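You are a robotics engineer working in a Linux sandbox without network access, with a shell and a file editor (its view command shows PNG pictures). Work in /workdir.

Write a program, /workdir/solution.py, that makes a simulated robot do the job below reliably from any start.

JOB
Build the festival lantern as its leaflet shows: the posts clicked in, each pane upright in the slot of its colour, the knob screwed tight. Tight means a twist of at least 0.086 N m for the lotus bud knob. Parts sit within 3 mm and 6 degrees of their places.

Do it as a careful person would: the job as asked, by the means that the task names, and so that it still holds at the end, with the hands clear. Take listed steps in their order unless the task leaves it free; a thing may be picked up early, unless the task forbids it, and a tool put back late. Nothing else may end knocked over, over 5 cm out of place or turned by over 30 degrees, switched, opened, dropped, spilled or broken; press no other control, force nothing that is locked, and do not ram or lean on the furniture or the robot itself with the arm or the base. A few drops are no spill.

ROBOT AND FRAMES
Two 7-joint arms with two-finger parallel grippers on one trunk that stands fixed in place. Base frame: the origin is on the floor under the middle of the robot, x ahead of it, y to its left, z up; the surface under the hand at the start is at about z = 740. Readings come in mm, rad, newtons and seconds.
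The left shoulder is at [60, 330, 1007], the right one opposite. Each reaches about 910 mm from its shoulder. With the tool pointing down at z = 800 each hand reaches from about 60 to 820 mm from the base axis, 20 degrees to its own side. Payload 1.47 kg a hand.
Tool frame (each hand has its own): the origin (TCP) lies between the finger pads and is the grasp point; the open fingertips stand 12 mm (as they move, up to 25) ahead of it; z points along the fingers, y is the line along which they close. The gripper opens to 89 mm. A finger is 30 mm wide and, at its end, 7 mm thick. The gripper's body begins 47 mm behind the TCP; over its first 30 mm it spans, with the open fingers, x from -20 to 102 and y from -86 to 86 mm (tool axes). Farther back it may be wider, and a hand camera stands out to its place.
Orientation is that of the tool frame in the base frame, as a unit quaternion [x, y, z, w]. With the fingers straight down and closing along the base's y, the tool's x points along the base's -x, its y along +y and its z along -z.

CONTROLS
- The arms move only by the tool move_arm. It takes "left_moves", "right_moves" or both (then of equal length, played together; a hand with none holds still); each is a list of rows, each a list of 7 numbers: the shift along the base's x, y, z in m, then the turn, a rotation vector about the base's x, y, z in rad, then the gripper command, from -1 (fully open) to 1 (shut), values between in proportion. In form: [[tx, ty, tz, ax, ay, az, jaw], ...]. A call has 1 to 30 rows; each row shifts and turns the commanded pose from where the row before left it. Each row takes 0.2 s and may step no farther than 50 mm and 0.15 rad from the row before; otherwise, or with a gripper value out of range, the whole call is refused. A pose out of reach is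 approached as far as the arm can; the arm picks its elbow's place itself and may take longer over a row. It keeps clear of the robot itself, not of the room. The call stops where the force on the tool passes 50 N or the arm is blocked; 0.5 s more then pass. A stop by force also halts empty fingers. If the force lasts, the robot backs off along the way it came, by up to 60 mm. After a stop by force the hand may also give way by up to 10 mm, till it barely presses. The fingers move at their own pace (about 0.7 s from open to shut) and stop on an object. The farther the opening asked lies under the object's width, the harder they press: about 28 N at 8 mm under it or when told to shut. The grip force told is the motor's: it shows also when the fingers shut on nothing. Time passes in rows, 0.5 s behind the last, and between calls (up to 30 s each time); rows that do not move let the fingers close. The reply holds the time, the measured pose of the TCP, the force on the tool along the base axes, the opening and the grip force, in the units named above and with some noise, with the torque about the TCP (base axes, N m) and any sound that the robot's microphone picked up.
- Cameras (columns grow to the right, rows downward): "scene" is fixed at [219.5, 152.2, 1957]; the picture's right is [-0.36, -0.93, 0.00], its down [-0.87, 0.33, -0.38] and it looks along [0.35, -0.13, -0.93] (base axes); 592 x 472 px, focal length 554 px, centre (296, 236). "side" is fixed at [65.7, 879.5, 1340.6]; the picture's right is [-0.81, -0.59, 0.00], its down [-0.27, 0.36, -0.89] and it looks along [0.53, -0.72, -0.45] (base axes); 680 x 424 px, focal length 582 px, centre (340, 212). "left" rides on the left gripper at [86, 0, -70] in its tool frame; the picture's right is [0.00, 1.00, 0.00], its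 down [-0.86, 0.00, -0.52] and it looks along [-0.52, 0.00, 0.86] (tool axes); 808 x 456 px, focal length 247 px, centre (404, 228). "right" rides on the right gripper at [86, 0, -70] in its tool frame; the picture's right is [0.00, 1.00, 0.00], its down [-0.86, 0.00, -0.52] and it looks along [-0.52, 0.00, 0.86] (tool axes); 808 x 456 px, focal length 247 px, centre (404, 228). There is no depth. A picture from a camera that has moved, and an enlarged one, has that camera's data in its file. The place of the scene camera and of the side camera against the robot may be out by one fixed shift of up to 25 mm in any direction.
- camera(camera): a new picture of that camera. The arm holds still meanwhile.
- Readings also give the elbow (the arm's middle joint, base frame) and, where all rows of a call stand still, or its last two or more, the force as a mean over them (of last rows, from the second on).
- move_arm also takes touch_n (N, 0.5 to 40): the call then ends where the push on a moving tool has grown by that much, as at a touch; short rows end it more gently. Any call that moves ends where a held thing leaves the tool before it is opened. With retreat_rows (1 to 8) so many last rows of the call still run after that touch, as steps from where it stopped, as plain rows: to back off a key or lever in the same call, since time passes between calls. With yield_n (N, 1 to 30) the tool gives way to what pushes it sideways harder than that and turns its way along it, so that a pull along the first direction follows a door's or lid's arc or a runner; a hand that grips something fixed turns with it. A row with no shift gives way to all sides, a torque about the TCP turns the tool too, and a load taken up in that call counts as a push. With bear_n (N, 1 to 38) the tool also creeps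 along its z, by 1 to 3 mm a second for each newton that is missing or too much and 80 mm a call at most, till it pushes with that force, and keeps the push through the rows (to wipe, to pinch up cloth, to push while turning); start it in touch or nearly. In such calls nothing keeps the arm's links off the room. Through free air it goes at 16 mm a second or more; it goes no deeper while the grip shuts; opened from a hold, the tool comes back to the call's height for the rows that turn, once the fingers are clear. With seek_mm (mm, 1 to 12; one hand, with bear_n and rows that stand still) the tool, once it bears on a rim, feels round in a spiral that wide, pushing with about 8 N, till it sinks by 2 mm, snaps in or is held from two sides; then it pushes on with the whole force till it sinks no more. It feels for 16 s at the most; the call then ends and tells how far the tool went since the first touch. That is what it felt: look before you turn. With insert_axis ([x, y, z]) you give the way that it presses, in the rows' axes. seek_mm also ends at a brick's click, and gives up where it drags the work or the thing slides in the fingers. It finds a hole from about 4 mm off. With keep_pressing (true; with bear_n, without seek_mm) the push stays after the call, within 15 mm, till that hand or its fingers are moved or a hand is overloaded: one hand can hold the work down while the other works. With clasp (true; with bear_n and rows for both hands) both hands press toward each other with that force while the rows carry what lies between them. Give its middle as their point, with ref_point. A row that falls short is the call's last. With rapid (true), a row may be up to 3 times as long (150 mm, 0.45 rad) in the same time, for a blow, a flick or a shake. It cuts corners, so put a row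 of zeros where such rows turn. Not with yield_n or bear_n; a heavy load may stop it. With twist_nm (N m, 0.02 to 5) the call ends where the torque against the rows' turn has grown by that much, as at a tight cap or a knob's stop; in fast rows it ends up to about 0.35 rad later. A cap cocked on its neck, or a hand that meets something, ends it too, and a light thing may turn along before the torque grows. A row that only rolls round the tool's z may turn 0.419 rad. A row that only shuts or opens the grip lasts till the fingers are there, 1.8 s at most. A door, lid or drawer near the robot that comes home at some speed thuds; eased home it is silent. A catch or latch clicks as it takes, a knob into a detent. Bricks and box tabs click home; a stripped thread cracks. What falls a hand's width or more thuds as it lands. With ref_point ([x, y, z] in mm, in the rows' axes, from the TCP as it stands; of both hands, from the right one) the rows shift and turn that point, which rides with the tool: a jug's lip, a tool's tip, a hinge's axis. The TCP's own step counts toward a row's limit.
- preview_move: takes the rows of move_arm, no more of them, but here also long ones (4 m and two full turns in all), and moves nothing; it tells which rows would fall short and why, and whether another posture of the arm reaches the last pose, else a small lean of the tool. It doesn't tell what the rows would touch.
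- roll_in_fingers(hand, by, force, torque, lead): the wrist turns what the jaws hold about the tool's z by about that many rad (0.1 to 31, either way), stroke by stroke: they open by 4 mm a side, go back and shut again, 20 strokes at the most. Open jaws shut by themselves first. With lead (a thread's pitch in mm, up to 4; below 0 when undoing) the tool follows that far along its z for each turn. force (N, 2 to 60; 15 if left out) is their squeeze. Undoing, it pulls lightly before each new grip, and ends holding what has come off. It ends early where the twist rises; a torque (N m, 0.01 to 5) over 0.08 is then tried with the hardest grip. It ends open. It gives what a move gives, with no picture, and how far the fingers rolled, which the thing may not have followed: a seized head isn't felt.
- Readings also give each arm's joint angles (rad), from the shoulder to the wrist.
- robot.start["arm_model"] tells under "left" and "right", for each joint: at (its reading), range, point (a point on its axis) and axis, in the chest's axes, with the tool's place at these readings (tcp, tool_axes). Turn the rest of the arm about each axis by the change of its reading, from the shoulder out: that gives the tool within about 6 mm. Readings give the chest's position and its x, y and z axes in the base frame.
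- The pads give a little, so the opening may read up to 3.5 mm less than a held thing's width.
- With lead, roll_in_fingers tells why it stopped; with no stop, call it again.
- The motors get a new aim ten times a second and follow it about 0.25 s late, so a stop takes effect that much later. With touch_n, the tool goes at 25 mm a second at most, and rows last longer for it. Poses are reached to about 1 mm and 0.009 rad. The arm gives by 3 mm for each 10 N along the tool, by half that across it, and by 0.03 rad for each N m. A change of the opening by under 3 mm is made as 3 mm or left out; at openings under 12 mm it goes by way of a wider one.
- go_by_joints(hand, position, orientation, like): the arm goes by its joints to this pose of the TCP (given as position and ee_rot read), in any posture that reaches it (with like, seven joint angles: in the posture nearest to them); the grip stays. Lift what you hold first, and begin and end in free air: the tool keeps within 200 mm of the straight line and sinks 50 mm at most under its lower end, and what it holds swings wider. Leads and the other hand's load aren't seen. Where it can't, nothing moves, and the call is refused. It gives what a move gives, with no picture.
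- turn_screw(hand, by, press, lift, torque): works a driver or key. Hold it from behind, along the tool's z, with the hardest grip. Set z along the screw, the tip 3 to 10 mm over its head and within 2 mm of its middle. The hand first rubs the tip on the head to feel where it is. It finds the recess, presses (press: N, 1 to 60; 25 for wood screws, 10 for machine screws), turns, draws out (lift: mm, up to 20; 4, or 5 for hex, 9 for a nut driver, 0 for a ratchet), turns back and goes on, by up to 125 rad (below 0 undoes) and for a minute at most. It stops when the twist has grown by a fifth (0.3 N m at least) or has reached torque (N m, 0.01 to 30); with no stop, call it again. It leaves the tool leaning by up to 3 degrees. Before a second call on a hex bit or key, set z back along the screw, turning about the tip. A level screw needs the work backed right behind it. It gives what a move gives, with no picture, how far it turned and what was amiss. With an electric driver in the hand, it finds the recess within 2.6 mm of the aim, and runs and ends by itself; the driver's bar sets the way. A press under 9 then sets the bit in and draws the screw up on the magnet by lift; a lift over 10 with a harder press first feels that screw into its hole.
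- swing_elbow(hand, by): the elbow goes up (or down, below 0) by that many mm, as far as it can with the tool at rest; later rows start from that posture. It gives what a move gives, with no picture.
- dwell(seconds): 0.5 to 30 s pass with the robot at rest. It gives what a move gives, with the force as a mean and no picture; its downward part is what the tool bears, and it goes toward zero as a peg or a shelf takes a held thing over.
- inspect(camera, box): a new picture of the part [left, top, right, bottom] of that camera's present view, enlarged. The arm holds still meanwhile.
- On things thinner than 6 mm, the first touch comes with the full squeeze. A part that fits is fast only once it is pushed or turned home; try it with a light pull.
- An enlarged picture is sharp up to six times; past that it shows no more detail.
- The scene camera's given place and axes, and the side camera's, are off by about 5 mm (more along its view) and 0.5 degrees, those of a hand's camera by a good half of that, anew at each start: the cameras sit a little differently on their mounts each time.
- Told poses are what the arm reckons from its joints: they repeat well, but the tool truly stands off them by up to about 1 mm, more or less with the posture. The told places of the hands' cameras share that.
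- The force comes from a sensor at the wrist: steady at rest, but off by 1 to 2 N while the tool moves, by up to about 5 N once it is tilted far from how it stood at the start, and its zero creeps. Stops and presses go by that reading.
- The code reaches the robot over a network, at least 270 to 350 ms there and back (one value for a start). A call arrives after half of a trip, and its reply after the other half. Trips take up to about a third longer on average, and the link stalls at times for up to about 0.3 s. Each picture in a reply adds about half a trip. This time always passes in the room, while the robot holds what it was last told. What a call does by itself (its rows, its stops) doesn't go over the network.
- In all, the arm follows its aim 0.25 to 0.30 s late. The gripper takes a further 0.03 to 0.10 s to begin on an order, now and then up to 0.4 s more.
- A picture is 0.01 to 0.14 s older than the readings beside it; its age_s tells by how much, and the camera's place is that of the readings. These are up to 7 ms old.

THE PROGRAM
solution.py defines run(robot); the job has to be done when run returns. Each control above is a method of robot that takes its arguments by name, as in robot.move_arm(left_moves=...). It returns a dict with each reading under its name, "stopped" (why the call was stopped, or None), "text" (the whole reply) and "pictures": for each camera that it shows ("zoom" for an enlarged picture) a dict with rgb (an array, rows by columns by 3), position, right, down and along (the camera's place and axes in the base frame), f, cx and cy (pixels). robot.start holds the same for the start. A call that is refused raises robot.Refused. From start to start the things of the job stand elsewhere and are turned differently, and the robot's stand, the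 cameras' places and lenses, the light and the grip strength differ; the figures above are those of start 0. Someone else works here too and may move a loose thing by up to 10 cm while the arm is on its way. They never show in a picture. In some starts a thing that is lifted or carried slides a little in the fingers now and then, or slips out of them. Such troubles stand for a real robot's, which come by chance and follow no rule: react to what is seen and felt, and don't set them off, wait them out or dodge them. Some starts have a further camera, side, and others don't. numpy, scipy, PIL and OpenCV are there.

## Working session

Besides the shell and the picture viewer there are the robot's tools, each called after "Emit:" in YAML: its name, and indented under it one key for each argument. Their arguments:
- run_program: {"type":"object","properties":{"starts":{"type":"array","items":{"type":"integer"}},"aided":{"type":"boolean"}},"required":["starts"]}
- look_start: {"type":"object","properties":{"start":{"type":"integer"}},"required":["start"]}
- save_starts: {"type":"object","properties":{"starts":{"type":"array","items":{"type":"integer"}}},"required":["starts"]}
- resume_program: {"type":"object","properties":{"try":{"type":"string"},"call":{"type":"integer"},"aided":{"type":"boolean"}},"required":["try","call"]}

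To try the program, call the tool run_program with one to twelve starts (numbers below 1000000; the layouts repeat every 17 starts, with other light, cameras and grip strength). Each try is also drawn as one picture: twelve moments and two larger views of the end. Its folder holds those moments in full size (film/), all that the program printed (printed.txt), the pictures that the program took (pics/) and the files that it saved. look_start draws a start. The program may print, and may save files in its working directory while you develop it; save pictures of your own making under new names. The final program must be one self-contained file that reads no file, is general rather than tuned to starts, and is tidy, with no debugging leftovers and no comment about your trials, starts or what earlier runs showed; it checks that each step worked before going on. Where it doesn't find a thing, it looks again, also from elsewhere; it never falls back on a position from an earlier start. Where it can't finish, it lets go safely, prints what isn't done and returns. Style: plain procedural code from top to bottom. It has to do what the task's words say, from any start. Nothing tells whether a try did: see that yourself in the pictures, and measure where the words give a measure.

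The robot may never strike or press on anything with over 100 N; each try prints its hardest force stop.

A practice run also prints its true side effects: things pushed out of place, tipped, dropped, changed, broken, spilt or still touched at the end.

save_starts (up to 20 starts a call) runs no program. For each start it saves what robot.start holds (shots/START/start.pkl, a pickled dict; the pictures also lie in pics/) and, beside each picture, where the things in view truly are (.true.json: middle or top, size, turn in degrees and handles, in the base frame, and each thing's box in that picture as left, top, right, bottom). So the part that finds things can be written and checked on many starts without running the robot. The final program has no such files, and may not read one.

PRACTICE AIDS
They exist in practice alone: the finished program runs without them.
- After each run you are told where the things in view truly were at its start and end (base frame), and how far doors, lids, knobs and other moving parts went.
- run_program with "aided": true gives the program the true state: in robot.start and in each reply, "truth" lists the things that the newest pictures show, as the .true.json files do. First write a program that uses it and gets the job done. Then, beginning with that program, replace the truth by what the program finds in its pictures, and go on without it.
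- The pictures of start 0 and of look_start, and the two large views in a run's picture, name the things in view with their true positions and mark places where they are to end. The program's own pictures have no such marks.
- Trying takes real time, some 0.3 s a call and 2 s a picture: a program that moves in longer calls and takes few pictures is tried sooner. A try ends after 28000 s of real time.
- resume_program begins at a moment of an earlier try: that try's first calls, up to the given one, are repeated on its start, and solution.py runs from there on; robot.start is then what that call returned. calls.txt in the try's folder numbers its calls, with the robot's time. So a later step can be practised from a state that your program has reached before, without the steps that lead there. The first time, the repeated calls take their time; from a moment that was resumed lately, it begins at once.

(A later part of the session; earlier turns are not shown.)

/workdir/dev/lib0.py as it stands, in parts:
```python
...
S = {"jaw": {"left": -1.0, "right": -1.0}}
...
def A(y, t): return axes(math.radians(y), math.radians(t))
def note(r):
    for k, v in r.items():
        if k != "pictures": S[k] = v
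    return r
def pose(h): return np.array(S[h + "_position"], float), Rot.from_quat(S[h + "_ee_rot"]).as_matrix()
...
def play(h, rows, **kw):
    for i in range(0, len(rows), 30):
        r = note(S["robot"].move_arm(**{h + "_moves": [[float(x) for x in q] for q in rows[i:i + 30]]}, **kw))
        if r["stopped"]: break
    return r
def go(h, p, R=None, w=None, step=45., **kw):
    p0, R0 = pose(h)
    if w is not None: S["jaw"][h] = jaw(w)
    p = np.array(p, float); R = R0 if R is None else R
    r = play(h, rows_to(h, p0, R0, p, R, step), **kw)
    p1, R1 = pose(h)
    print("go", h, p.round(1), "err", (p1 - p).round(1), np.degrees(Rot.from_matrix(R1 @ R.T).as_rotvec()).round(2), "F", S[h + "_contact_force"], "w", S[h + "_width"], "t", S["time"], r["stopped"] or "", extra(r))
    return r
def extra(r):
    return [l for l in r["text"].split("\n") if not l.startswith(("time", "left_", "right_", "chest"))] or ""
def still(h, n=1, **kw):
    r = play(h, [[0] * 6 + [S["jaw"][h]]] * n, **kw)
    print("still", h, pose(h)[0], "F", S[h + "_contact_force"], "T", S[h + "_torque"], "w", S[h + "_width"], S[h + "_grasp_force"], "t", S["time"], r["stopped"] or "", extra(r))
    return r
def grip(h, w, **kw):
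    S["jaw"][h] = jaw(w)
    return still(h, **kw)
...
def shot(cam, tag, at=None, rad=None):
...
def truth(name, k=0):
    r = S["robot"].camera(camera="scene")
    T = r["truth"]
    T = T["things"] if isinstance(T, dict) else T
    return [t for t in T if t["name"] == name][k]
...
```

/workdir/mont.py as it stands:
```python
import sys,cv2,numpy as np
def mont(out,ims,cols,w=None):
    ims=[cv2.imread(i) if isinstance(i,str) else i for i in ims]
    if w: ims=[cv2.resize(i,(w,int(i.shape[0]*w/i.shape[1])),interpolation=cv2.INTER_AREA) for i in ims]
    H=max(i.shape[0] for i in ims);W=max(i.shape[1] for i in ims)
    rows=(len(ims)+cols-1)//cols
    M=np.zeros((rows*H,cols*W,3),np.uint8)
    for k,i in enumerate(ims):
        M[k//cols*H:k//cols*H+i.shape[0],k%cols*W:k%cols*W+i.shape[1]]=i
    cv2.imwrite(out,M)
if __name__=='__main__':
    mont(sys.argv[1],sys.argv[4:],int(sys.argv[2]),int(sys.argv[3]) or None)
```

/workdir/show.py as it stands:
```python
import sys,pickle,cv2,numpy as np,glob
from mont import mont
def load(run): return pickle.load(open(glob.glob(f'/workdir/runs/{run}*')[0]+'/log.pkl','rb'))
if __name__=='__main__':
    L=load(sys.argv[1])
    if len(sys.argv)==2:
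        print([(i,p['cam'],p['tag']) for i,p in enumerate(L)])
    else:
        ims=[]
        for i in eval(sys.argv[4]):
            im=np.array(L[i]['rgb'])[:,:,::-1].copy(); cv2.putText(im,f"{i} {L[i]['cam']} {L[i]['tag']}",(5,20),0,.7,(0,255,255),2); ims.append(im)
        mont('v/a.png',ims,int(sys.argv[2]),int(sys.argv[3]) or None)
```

View /workdir/v/a.png

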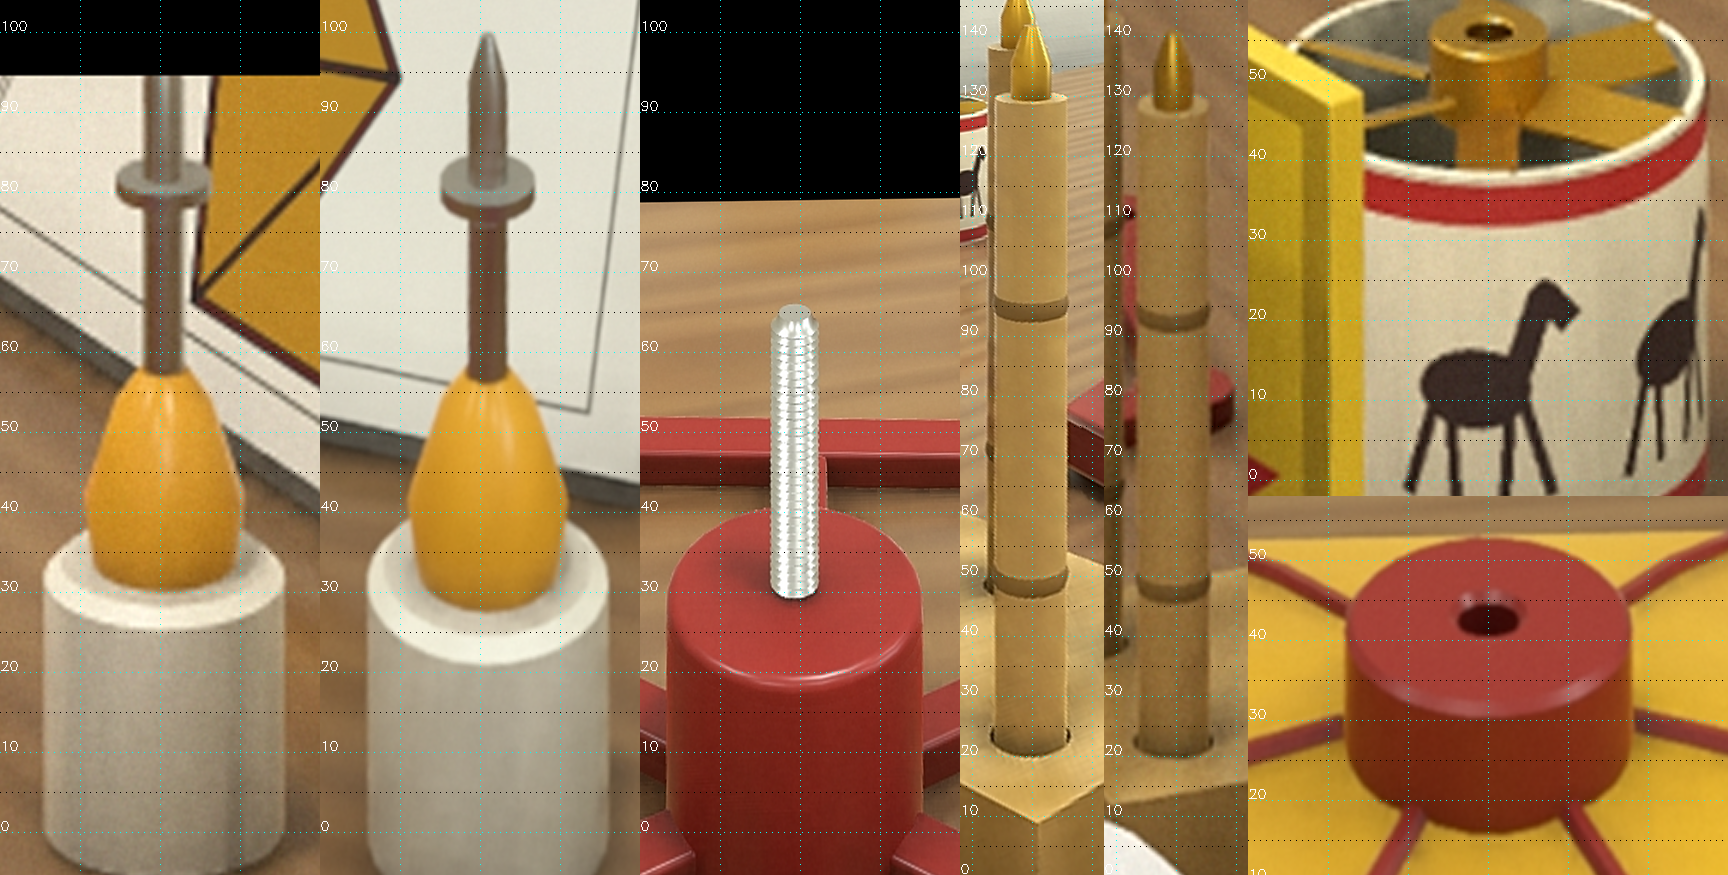

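View /workdir/v/b.png

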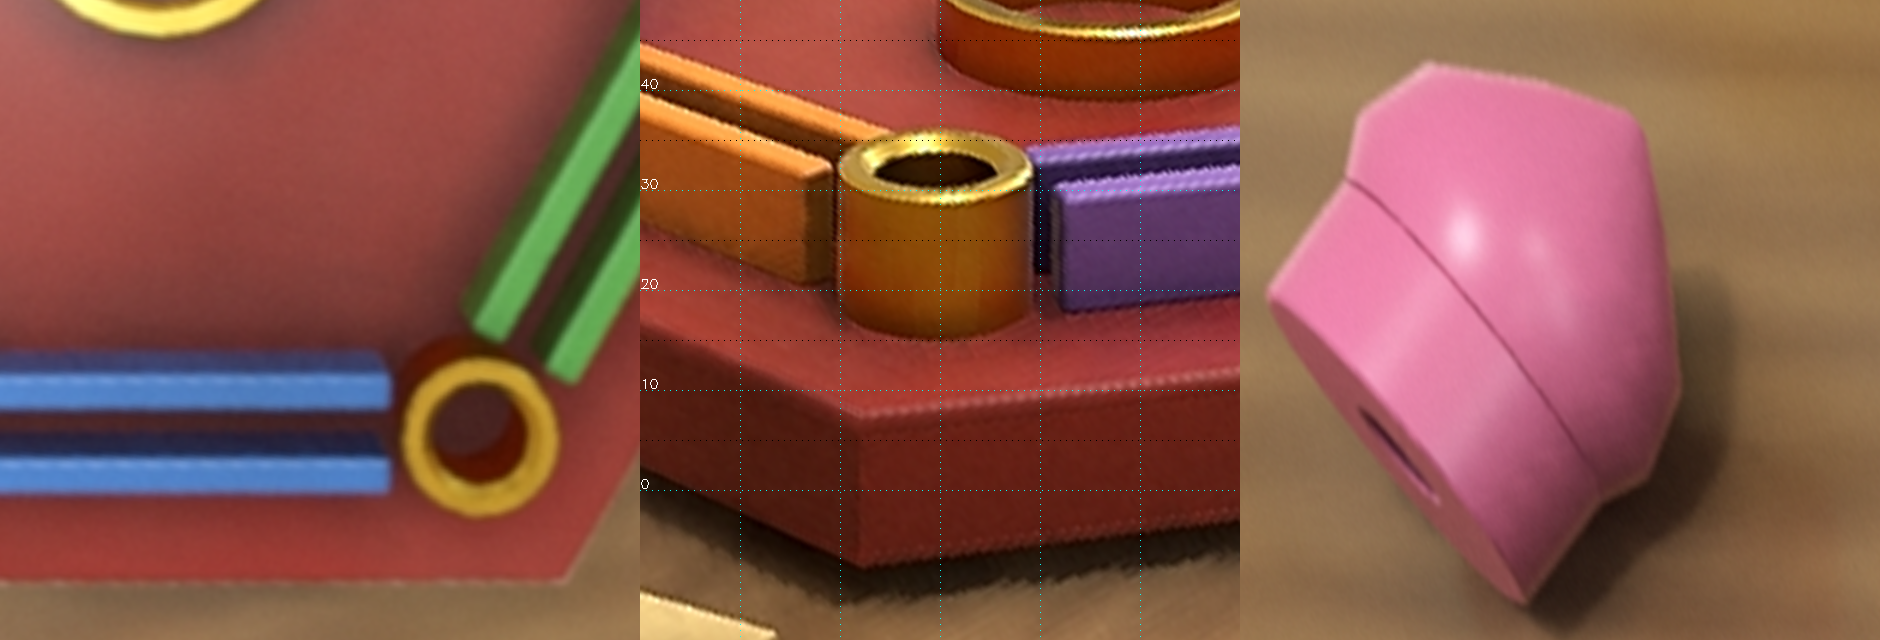

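```bash
cd /workdir
cat > dev/e2.py <<'E'
def above(h, P, y, t, d):
    R = A(y, t); al = R @ np.array([-.517, 0, .856])
    go(h, np.array(P) - al * d - R @ np.array([86., 0, -70]), R)
def by(h, d, **kw): return go(h, pose(h)[0] + d, **kw)
def tr(n, k=0):
    t = truth(n, k); print(n, t["centre"], t["yaw"], t["tilt"], t["foot_top_z"]); return t
def main(robot):
    go("left", [450, 450, 1050], A(0, 0)); go("right", [400, -400, 1050], A(0, 0))
    above("left", [616, 284, 745], 0, 31, 230); shot("left", "frame", [616, 284, 745], 100)
    above("left", [631, 78, 760], -30, 31, 290); shot("left", "block", [631, 78, 800], 80)
    above("left", [762, 55, 755], -25, 31, 290); shot("left", "knob", [762, 55, 755], 45); shot("side", "knob", [762, 55, 755], 60)
    go("left", [450, 450, 1050], A(0, 0))
    h = "right"
    above(h, [674, -514, 745], -15, 31, 250); shot(h, "roof", [674, -514, 745], 110)
    above(h, [680, -290, 760], 0, 31, 300); shot(h, "rack", [680, -299, 800], 125)
    go(h, [611.8, -111.3, 950], A(0, 0), 58); go(h, [611.8, -111.3, 800]); go(h, [611.8, -111.3, 783.5], touch_n=5); still(h, 3)
    grip(h, 0); shot(h, "full"); by(h, [0, 0, 6], step=2); still(h, 3); go(h, [500, -80, 789.5], A(0, 0), step=15); still(h, 3); go(h, [500, -80, 783.5], A(0, 0), step=2); still(h, 3); grip(h, 58)
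    B = pose(h)[0]; by(h, [0, 0, 130]); b = tr("lantern base")
    B = np.array(b["centre"])
    R = A(25, 40); P = np.array([783, -28, 778.])
    go(h, P - 90 * R[:, 2], R, 60); shot(h, "full"); go(h, P - 10 * R[:, 2], R); go(h, P, R); grip(h, 24); by(h, [0, 0, 80]); still(h, 3); shot(h, "full")
    go(h, [B[0], B[1], 860], R); go(h, [B[0], B[1], 778 + 32], R); shot(h, "full"); go(h, [B[0], B[1], 778 + 16], R, step=2, touch_n=3); grip(h, 50); by(h, -90 * R[:, 2]); tr("lantern lamp")
    R = A(5, 45); P = np.array([887, -209, 776.])
    go(h, [600, -150, 950], R, 89); go(h, P - 70 * R[:, 2] + [0, 0, 100], R); shot("side", "drum", P, 200)
    R = A(-8, 48); go(h, P - 70 * R[:, 2] + [0, 0, 100], R); go(h, P + [0, 0, 60], R); go(h, P, R, touch_n=4); grip(h, 56); grip(h, 52); by(h, [0, 0, 150]); still(h, 3); shot(h, "full")
    go(h, [B[0], B[1], 930], A(25, 48)); R = A(25, 48); go(h, [B[0], B[1], 776 + 80], R); shot(h, "full"); go(h, [B[0], B[1], 776 + 52], R, step=2, touch_n=2); grip(h, 80); by(h, [0, 0, 90]); tr("shadow drum")
    go(h, [450, -400, 1000], A(0, 0))
    h = "left"
    for k, P in ((2, [593, 101]), (3, [590, 62])):
        R = A(-5, 0); a = math.radians(b["yaw"] + 60 * k); T = B[:2] + 80 * np.array([math.cos(a), math.sin(a)])
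        go(h, [*P, 930], R, 32); go(h, [*P, 880], R); go(h, [*P, 862], R); grip(h, 0); by(h, [0, 0, 60]); still(h, 3); shot(h, "full")
        go(h, [*T, 925], R); go(h, [*T, 862 + 31], R); go(h, [*T, 862 + 31], R); go(h, [*T, 862 + 8], R, step=2, touch_n=4); still(h, 3)
        if k == 2: still(h, 5, bear_n=30, seek_mm=3)
        else:
            for i in range(8): by(h, [0, 0, -2])
        still(h, 3); by(h, [0, 0, 3], step=1, touch_n=3); grip(h, 32); by(h, [0, 0, 70])
    shot("side", "base", B + [0, 0, 50], 120)
    go(h, [450, 400, 1000], A(0, 0))
    h = "right"; R = A(89, 0)
    go(h, [594, -298, 930], R, 25); shot(h, "full"); go(h, [594, -298, 875], R); go(h, [594, -298, 862], R); grip(h, 0); by(h, [0, 0, 150]); still(h, 3); shot(h, "full"); shot("side", "hand", [594, -298, 1040], 130)
    a = b["yaw"] + 150; T = B[:2] + 69.3 * np.array([math.cos(math.radians(a)), math.sin(math.radians(a))]); R = A(a - 90, 0)
    go(h, [*T, 1020], R); go(h, [*T, 890], R); go(h, [*T, 890], R); shot(h, "full"); go(h, [*T, 870], R, step=2, touch_n=3); grip(h, 25); by(h, [0, 0, 80]); go(h, [450, -400, 1000], A(0, 0))
    shot("side", "base", B + [0, 0, 50], 120)
E
sed -i 's/("time", "left_", "right_", "chest")/("time", "left_", "right_", "chest", "left joints", "right joints")/' dev/lib0.py; cat dev/lib0.py dev/e2.py > solution.py
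```

```text
(no output)
```

Emit:
run_program:
  starts: [1]
  aided: true

```text
start 1: the program ran to its end; ended at 208 s after 124 calls; force stops 0; side effects: none; picture: runs/004_start1/film.png
truly, at the start (base frame, mm): lantern base middle [612.0, -111.0, 756.0], turned -78.0 degrees; lantern lamp middle [783.0, -28.0, 790.0], turned 53.0 degrees; shadow drum middle [887.0, -209.0, 768.0], turned 171.0 degrees; carp pane middle [664.0, -299.0, 805.0], turned -91.0 degrees; star pane middle [769.0, -300.0, 805.0], turned -91.0 degrees; lotus pane middle [594.0, -298.0, 805.0], turned -91.0 degrees; moon pane middle [699.0, -300.0, 805.0], turned -91.0 degrees; hare pane middle [629.0, -299.0, 805.0], turned -91.0 degrees; drum pane middle [734.0, -300.0, 805.0], turned -91.0 degrees; top frame middle [616.0, 284.0, 772.0], turned -106.0 degrees; lantern roof middle [674.0, -514.0, 762.0], turned 21.0 degrees; lantern post middle [593.0, 101.0, 813.0], turned -95.0 degrees; lantern post middle [633.0, 98.0, 813.0], turned -95.0 degrees; lantern post middle [673.0, 95.0, 813.0], turned -95.0 degrees; lantern post middle [590.0, 62.0, 813.0], turned -95.0 degrees; lantern post middle [629.0, 58.0, 813.0], turned -95.0 degrees
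truly, at the end (base frame, mm): lantern base middle [501.0, -80.0, 756.0], turned -77.0 degrees; lantern lamp middle [501.0, -81.0, 808.0], turned 54.0 degrees; shadow drum middle [887.0, -209.0, 768.0], turned 171.0 degrees; carp pane middle [664.0, -299.0, 805.0], turned -91.0 degrees; star pane middle [769.0, -300.0, 805.0], turned -91.0 degrees; lotus pane middle [594.0, -298.0, 805.0], turned -91.0 degrees; moon pane middle [699.0, -300.0, 805.0], turned -91.0 degrees; hare pane middle [629.0, -299.0, 805.0], turned -91.0 degrees; drum pane middle [734.0, -300.0, 805.0], turned -91.0 degrees; top frame middle [616.0, 284.0, 772.0], turned -106.0 degrees; lantern roof middle [674.0, -514.0, 762.0], turned 21.0 degrees; lantern post middle [560.0, -25.0, 827.0], turned -77.0 degrees; lantern post middle [632.0, 98.0, 813.0], turned -95.0 degrees; lantern post middle [672.0, 95.0, 813.0], turned -95.0 degrees; lantern post middle [483.0, -2.0, 827.0], turned -95.0 degrees; lantern post middle [629.0, 58.0, 813.0], turned -95.0 degrees
[487.1  -3.  945.6] err [ -4.4   0.5 -12.2] [ 0.05  1.03 -0.46] F [0.1, -0.2, -0.1] w 31.7 t 179.1  
go left [ 450.  400. 1000.] err [-0.3 -0.1 -0.3] [-0.11 -0.23 -0.11] F [0.1, -0.1, 0.0] w 31.7 t 182.4  
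go right [ 594. -298.  930.] err [-83.  -57.2  39.7] [  0.33  -0.17 -51.08] F [-0.2, -0.3, -0.1] w 24.5 t 184.4  ['right hand out of reach, approached as far as the arm can: row 6 (row 6: joint 6, 7 at its end (1 is at the shoulder); short by 14.0 mm and 0.122 rad)']
go right [ 594. -298.  875.] err [-83.  -56.   92.5] [  0.25  -0.25 -50.46] F [-0.3, -0.4, 0.2] w 24.5 t 186.0  ['right hand out of reach, approached as far as the arm can: row 1 (row 1: joint 6, 7 at its end (1 is at the shoulder); short by 17.0 mm and 0.122 rad)']
go right [ 594. -298.  862.] err [-82.6 -53.6 103.2] [  0.41  -0.42 -49.85] F [0.0, -0.1, -0.3] w 24.5 t 187.1  ['right hand out of reach, approached as far as the arm can: row 1 (row 1: joint 6, 7 at its end (1 is at the shoulder); short by 18.0 mm and 0.122 rad)']
still right [ 511.3 -351.8  965.2] F [0.2, -0.2, -0.3] T [0.04, 0.02, 0.0] w 0.0 22.8 t 188.6  
go right [ 511.3 -351.8 1115.2] err [  -1.1    1.2 -141.9] [-0.53 -0.55 -0.  ] F [-0.1, -0.2, -0.3] w 0.0 t 189.7  ['right hand out of reach, approached as far as the arm can: row 1 (row 1: joint 6, 7 at its end (1 is at the shoulder); short by 29.0 mm and 0.0 rad)']
still right [ 510.3 -350.6  973.3] F [0.3, 0.0, -0.2] T [0.01, 0.04, 0.0] w 0.0 22.7 t 191.2  
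go right [ 521.3  -13.7 1020. ] err [ -2.6 -71.5  -9.9] [ 0.03 -0.58 11.73] F [-0.2, 0.0, -0.2] w 0.0 t 194.9  ['right hand out of reach, approached as far as the arm can: row 7 (row 7: joint 6 at its end (1 is at the shoulder); short by 29.0 mm and 0.087 rad)']
go right [521.3 -13.7 890. ] err [-0.4  0.4  0.8] [ 0.03  0.23 -0.02] F [0.1, 0.0, 0.1] w 0.0 t 196.7  
go right [521.3 -13.7 890. ] err [ 0.6  0.2 -1. ] [0.15 0.21 0.09] F [-0.2, 0.2, -0.2] w 0.0 t 197.9  
go right [521.3 -13.7 870. ] err [-0.9  0.1  0.2] [-0.02 -0.11  0.09] F [0.3, 0.1, -0.2] w 0.0 t 201.3  
still right [520.5 -13.5 870.4] F [0.1, -0.1, -0.2] T [0.01, 0.01, 0.01] w 24.7 0.0 t 202.9  
go right [520.5 -13.5 950.4] err [ -1.8  -0.8 -38.3] [ 0.21 -0.15  0.  ] F [0.0, -0.1, 0.1] w 24.7 t 204.8  ['right hand out of reach, approached as far as the arm can: row 2 (row 2: joint 6 at its end (1 is at the shoulder); short by 38.0 mm and 0.0 rad)']
go right [ 450. -400. 1000.] err [-0.3 -0.4  0.2] [ 0.   -0.34  0.46] F [-0.1, 0.3, 0.3] w 24.7 t 207.7
```

```bash
cd /workdir; d=$(ls -d runs/* | tail -1); tail -n +11 $d/printed.txt | sed -E 's/ +/ /g; s/(err \[[^]]*\]) \[[^]]*\]/\1/' | cut -c1-330 | head -72
```

```text
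go right [ 611.8 -111.3 783.5] err [-0.9 0.4 -1. ] F [0.0, -0.1, 0.3] w 58.1 t 32.8 
still right [ 610.9 -110.8 782.8] F [-0.1, 0.0, 0.3] T [0.01, -0.02, 0.0] w 58.1 0.1 t 34.3 
still right [ 610.8 -111.1 782.8] F [-0.2, 0.0, 0.0] T [0.1, 0.0, 0.02] w 38.9 27.6 t 36.3 
go right [ 610.8 -111.1 788.8] err [ 0. -0.7 -2.6] F [-0.6, 0.0, -5.2] w 38.9 t 38.2 
still right [ 611.1 -111.5 786.7] F [-0.7, 0.2, -4.8] T [-0.05, -0.1, 0.0] w 38.9 27.8 t 39.7 
go right [500. -80. 789.5] err [-0.4 -0.5 1.1] F [-0.3, 0.1, -5.0] w 38.9 t 42.1 
still right [499.8 -80.1 790.6] F [0.0, 0.3, -5.3] T [-0.04, 0.01, 0.0] w 38.9 27.7 t 43.7 
go right [500. -80. 783.5] err [-0.4 -0.2 0.7] F [0.0, 0.4, -4.6] w 38.9 t 45.3 
still right [499.8 -80.2 784. ] F [-0.1, 0.4, -5.0] T [-0.06, -0.01, 0.0] w 38.9 27.4 t 46.8 
still right [499.9 -80.1 784.2] F [-0.2, 0.0, 0.3] T [0.0, -0.02, -0.01] w 57.6 0.2 t 48.0 
go right [499.9 -80.1 914.2] err [-0.2 -0.1 -0.3] F [-0.2, -0.3, -0.1] w 57.6 t 49.5 
lantern base [501.0, -80.0, 756.0] -77.0 0 [740.0, 772.0]
go right [730.6 -52.4 846.9] err [0.4 0.9 0.5] F [0.3, 0.1, 0.7] w 60.7 t 52.9 
go right [777.2 -30.7 785.7] err [-1.4 -0.5 -1.2] F [0.2, 0.4, 0.2] w 60.7 t 54.8 
go right [783. -28. 778.] err [0.8 0. 0.7] F [-0.1, -0.1, 0.2] w 60.7 t 56.0 
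still right [784.6 -28.7 779. ] F [0.1, 0.1, 0.4] T [-0.09, 0.05, -0.01] w 29.5 16.5 t 58.9 
go right [784.6 -28.7 859. ] err [-0.1 0.8 -0.8] F [0.4, 0.0, 0.0] w 29.5 t 60.4 
still right [784.6 -28. 858. ] F [0.2, -0.2, 0.0] T [-0.02, 0.06, 0.03] w 29.5 16.5 t 61.9 
go right [501. -80. 860.] err [-0.4 -0.8 0.4] F [0.0, -0.1, 0.2] w 29.5 t 64.6 
go right [501. -80. 810.] err [ 0.4 1.1 -0.1] F [0.2, -0.4, 0.1] w 29.5 t 65.9 
go right [501. -80. 794.] err [ 1.1 -0.3 2.9] F [-0.5, 0.4, 0.2] w 29.5 t 69.1 stopped in row 8 (right hand): the force on the tool changed by as much as was asked; the commanded pose now lies on the row's line, as far along as the tool got ["stopped in row 8 (right hand): the force on the tool changed by as much as was asked; t
still right [501.3 -79.8 796.8] F [0.0, 0.2, 0.2] T [-0.07, 0.04, -0.02] w 50.4 0.0 t 70.4 
go right [ 448.9 -104.2 865.7] err [-0.2 0.1 -0. ] F [0.1, 0.2, 0.1] w 50.4 t 72.1 
lantern lamp [501.0, -81.0, 808.0] 54.0 0 [758.0, 858.0]
go right [ 600. -150. 950.] err [-0.1 -0.3 0.4] F [0.1, -0.9, 0.1] w 88.8 t 74.3 
go right [ 837.7 -213.3 925.5] err [-34.9 9.1 2.7] F [0.2, 0.1, 0.1] w 88.8 t 76.7 ['right hand out of reach, approached as far as the arm can: row 6 (row 6: the arm is stretched; short by 36.0 mm and 0.0 rad)']
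go right [ 835.5 -201.8 922.8] err [-32.1 -2.2 6.2] F [0.2, -0.1, 0.5] w 88.8 t 78.4 ['right hand out of reach, approached as far as the arm can: row 1 (row 1: the arm is stretched; short by 16.0 mm and 0.105 rad)']
go right [ 887. -209. 836.] err [-82.4 4.4 89.5] F [0.2, 0.0, 0.4] w 88.8 t 79.7 ['right hand out of reach, approached as far as the arm can: row 1 (row 1: the arm is stretched; short by 39.0 mm and 0.07 rad)']
go right [ 887. -209. 776.] err [-78.8 4. 138.1] F [0.0, 0.2, -0.2] w 88.8 t 81.1 ['right hand out of reach, approached as far as the arm can: row 1 (row 1: the arm is stretched; short by 32.0 mm and 0.035 rad)']
still right [ 807.9 -204.8 914.5] F [0.0, -0.3, 0.0] T [-0.01, 0.01, 0.05] w 55.9 0.0 t 82.5 
still right [ 807.9 -204.8 914.5] F [0.2, -0.1, 0.0] T [-0.03, 0.04, 0.03] w 52.1 0.1 t 83.9 
go right [ 807.9 -204.8 1064.5] err [ -0.9 -0.7 -145.3] F [0.0, 0.1, -0.3] w 52.1 t 85.0 ['right hand out of reach, approached as far as the arm can: row 1 (row 1: the arm is stretched; short by 33.0 mm and 0.0 rad)']
still right [ 807. -205.6 919.3] F [0.0, 0.0, 0.0] T [-0.03, 0.01, 0.02] w 52.1 0.1 t 86.5 
go right [501. -80. 930.] err [ 0.5 -0.2 -0.7] F [0.1, 0.1, 0.3] w 52.1 t 89.8 
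go right [501. -80. 856.] err [ 0.2 0.6 -0.1] F [0.4, -0.5, 0.2] w 52.1 t 91.2 
go right [501. -80. 828.] err [0.3 0.4 0.6] F [0.1, -0.4, 0.4] w 52.1 t 95.4 
still right [501.3 -79.6 828.6] F [-0.2, -0.5, 0.5] T [-0.01, 0.05, 0.06] w 79.9 0.1 t 96.6 
go right [501.3 -79.6 918.6] err [-0.1 -0.1 0. ] F [0.2, -0.7, 0.7] w 79.9 t 98.1 
shadow drum [887.0, -209.0, 768.0] 171.0 0 [740.0, 796.0]
go right [ 450. -400. 1000.] err [-0.4 0.2 0.6] F [-0.1, 0.0, -0.2] w 79.9 t 101.9 
go left [593. 101. 930.] err [-0.3 1.4 0.8] F [0.0, 0.1, -0.2] w 31.9 t 105.4 
go left [593. 101. 880.] err [-0.9 -1.8 -1.2] F [0.2, 0.0, 0.1] w 31.9 t 107.5 
go left [593. 101. 862.] err [-0.2 0.1 0.5] F [0.1, 0.1, 0.4] w 31.9 t 108.6 
still left [593.8 101.4 862.3] F [0.1, -0.1, 0.5] T [0.0, 0.0, 0.0] w 12.0 28.1 t 110.0 
go left [593.8 101.4 922.3] err [-1.3 -0.6 -0.5] F [-0.1, 0.1, -0.4] w 12.0 t 111.3 
still left [593.3 100.6 923. ] F [0.2, 0.1, -0.1] T [-0.03, 0.04, -0.01] w 12.0 28.1 t 112.8 
go left [559.5 -25.4 925. ] err [ 0.8 2.4 -0.9] F [0.1, 0.0, 0.0] w 12.0 t 115.5 
go left [559.5 -25.4 893. ] err [-0.7 -1.3 0.1] F [-0.1, 0.0, 0.1] w 12.0 t 117.4 
go left [559.5 -25.4 893. ] err [ 0.5 -0.3 0.4] F [0.0, 0.1, -0.1] w 12.0 t 118.5 
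go left [559.5 -25.4 870. ] err [ 0.5 -0.6 17.6] F [0.2, 0.3, -0.2] w 12.0 t 120.7 stopped in row 6 (left hand): the force on the tool changed by as much as was asked; the commanded pose now lies on the row's line, as far along as the tool got ["stopped in row 6 (left hand): the force on the tool changed by as much as was asked;
still left [560. -25.8 887.4] F [0.0, 0.0, 0.2] T [0.01, 0.01, 0.0] w 12.0 27.8 t 122.1 
still left [562.6 -25. 875.3] F [-1.5, -0.6, 7.4] T [-0.07, 0.16, -0.01] w 11.5 28.4 t 140.4 ['the left tool went since the first touch: [2.3, 0.9, -1.1]']
still left [562.7 -24.9 875.2] F [-1.5, -0.6, 7.3] T [-0.07, 0.13, -0.01] w 11.5 27.6 t 141.9 
go left [562.7 -24.9 878.2] err [-0.4 0.5 -2.7] F [-0.1, -1.4, 0.3] w 11.5 t 143.3 stopped in row 3 (left hand): the force on the tool changed by as much as was asked; the commanded pose now lies on the row's line, as far along as the tool got ["stopped in row 3 (left hand): the force on the tool changed by as much as was asked;
still left [562.6 -23.1 875.4] F [-0.1, 0.0, 0.0] T [0.0, 0.0, -0.01] w 31.7 0.0 t 144.8 
go left [562.6 -23.1 945.4] err [-0.6 -0.4 -1. ] F [0.0, -0.2, -0.7] w 31.7 t 146.1 
go left [590. 62. 930.] err [0.5 0.7 1.2] F [0.0, 0.0, 0.0] w 31.7 t 148.0 
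go left [590. 62. 880.] err [-0.7 -0.3 -0.4] F [0.1, -0.3, -0.1] w 31.7 t 149.4 
go left [590. 62. 862.] err [ 0.8 -0.5 0. ] F [0.1, -0.1, -0.3] w 31.7 t 150.7 
still left [589.8 61.3 862. ] F [0.1, -0.2, -0.2] T [-0.07, 0.02, -0.01] w 12.0 28.1 t 152.0 
go left [589.8 61.3 922. ] err [ 0.2 0.6 -0.9] F [0.0, 0.0, -0.5] w 12.0 t 153.2 
still left [590.2 61.8 922.1] F [0.0, 0.0, -0.4] T [-0.01, 0.0, -0.01] w 12.0 27.8 t 154.7 
go left [483. -2.1 925. ] err [ 0.3 0.3 -0.2] F [0.3, -0.1, 0.0] w 12.0 t 156.8 
go left [483. -2.1 893. ] err [-0.1 -0.2 0.4] F [0.1, -0.1, 0.1] w 12.0 t 158.1 
go left [483. -2.1 893. ] err [-0.1 -0.2 -0.9] F [-0.1, 0.0, -0.1] w 12.0 t 159.2 
go left [483. -2.1 870. ] err [0.3 0.1 6.4] F [0.0, 0.2, 0.2] w 12.0 t 162.2 stopped in row 11 (left hand): the force on the tool changed by as much as was asked; the commanded pose now lies on the row's line, as far along as the tool got ["stopped in row 11 (left hand): the force on the tool changed by as much as was asked; the
still left [483.4 -2. 876.4] F [0.0, 0.2, 0.1] T [0.02, 0.03, -0.01] w 12.0 27.8 t 163.7 
go left [483.4 -2. 874.4] err [-0.4 -0.1 1.9] F [-0.4, 0.8, 3.5] w 12.0 t 164.8 
go left [483. -2.1 874.3] err [ 0.6 -0.3 2. ] F [-0.6, 1.2, 6.2] w 12.0 t 165.9 
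go left [483.6 -2.4 874.3] err [ 0.3 -0.4 1.6] F [-1.2, 1.9, 9.0] w 12.0 t 167.1 
go left [483.9 -2.8 873.9] err [ 0.8 -0.4 2.1] F [-1.4, 2.6, 11.9] w 12.0 t 168.2 
go left [484.7 -3.2 874. ] err [0.5 0.1 2. ] F [-1.4, 2.5, 14.5] w 12.0 t 169.3 
```

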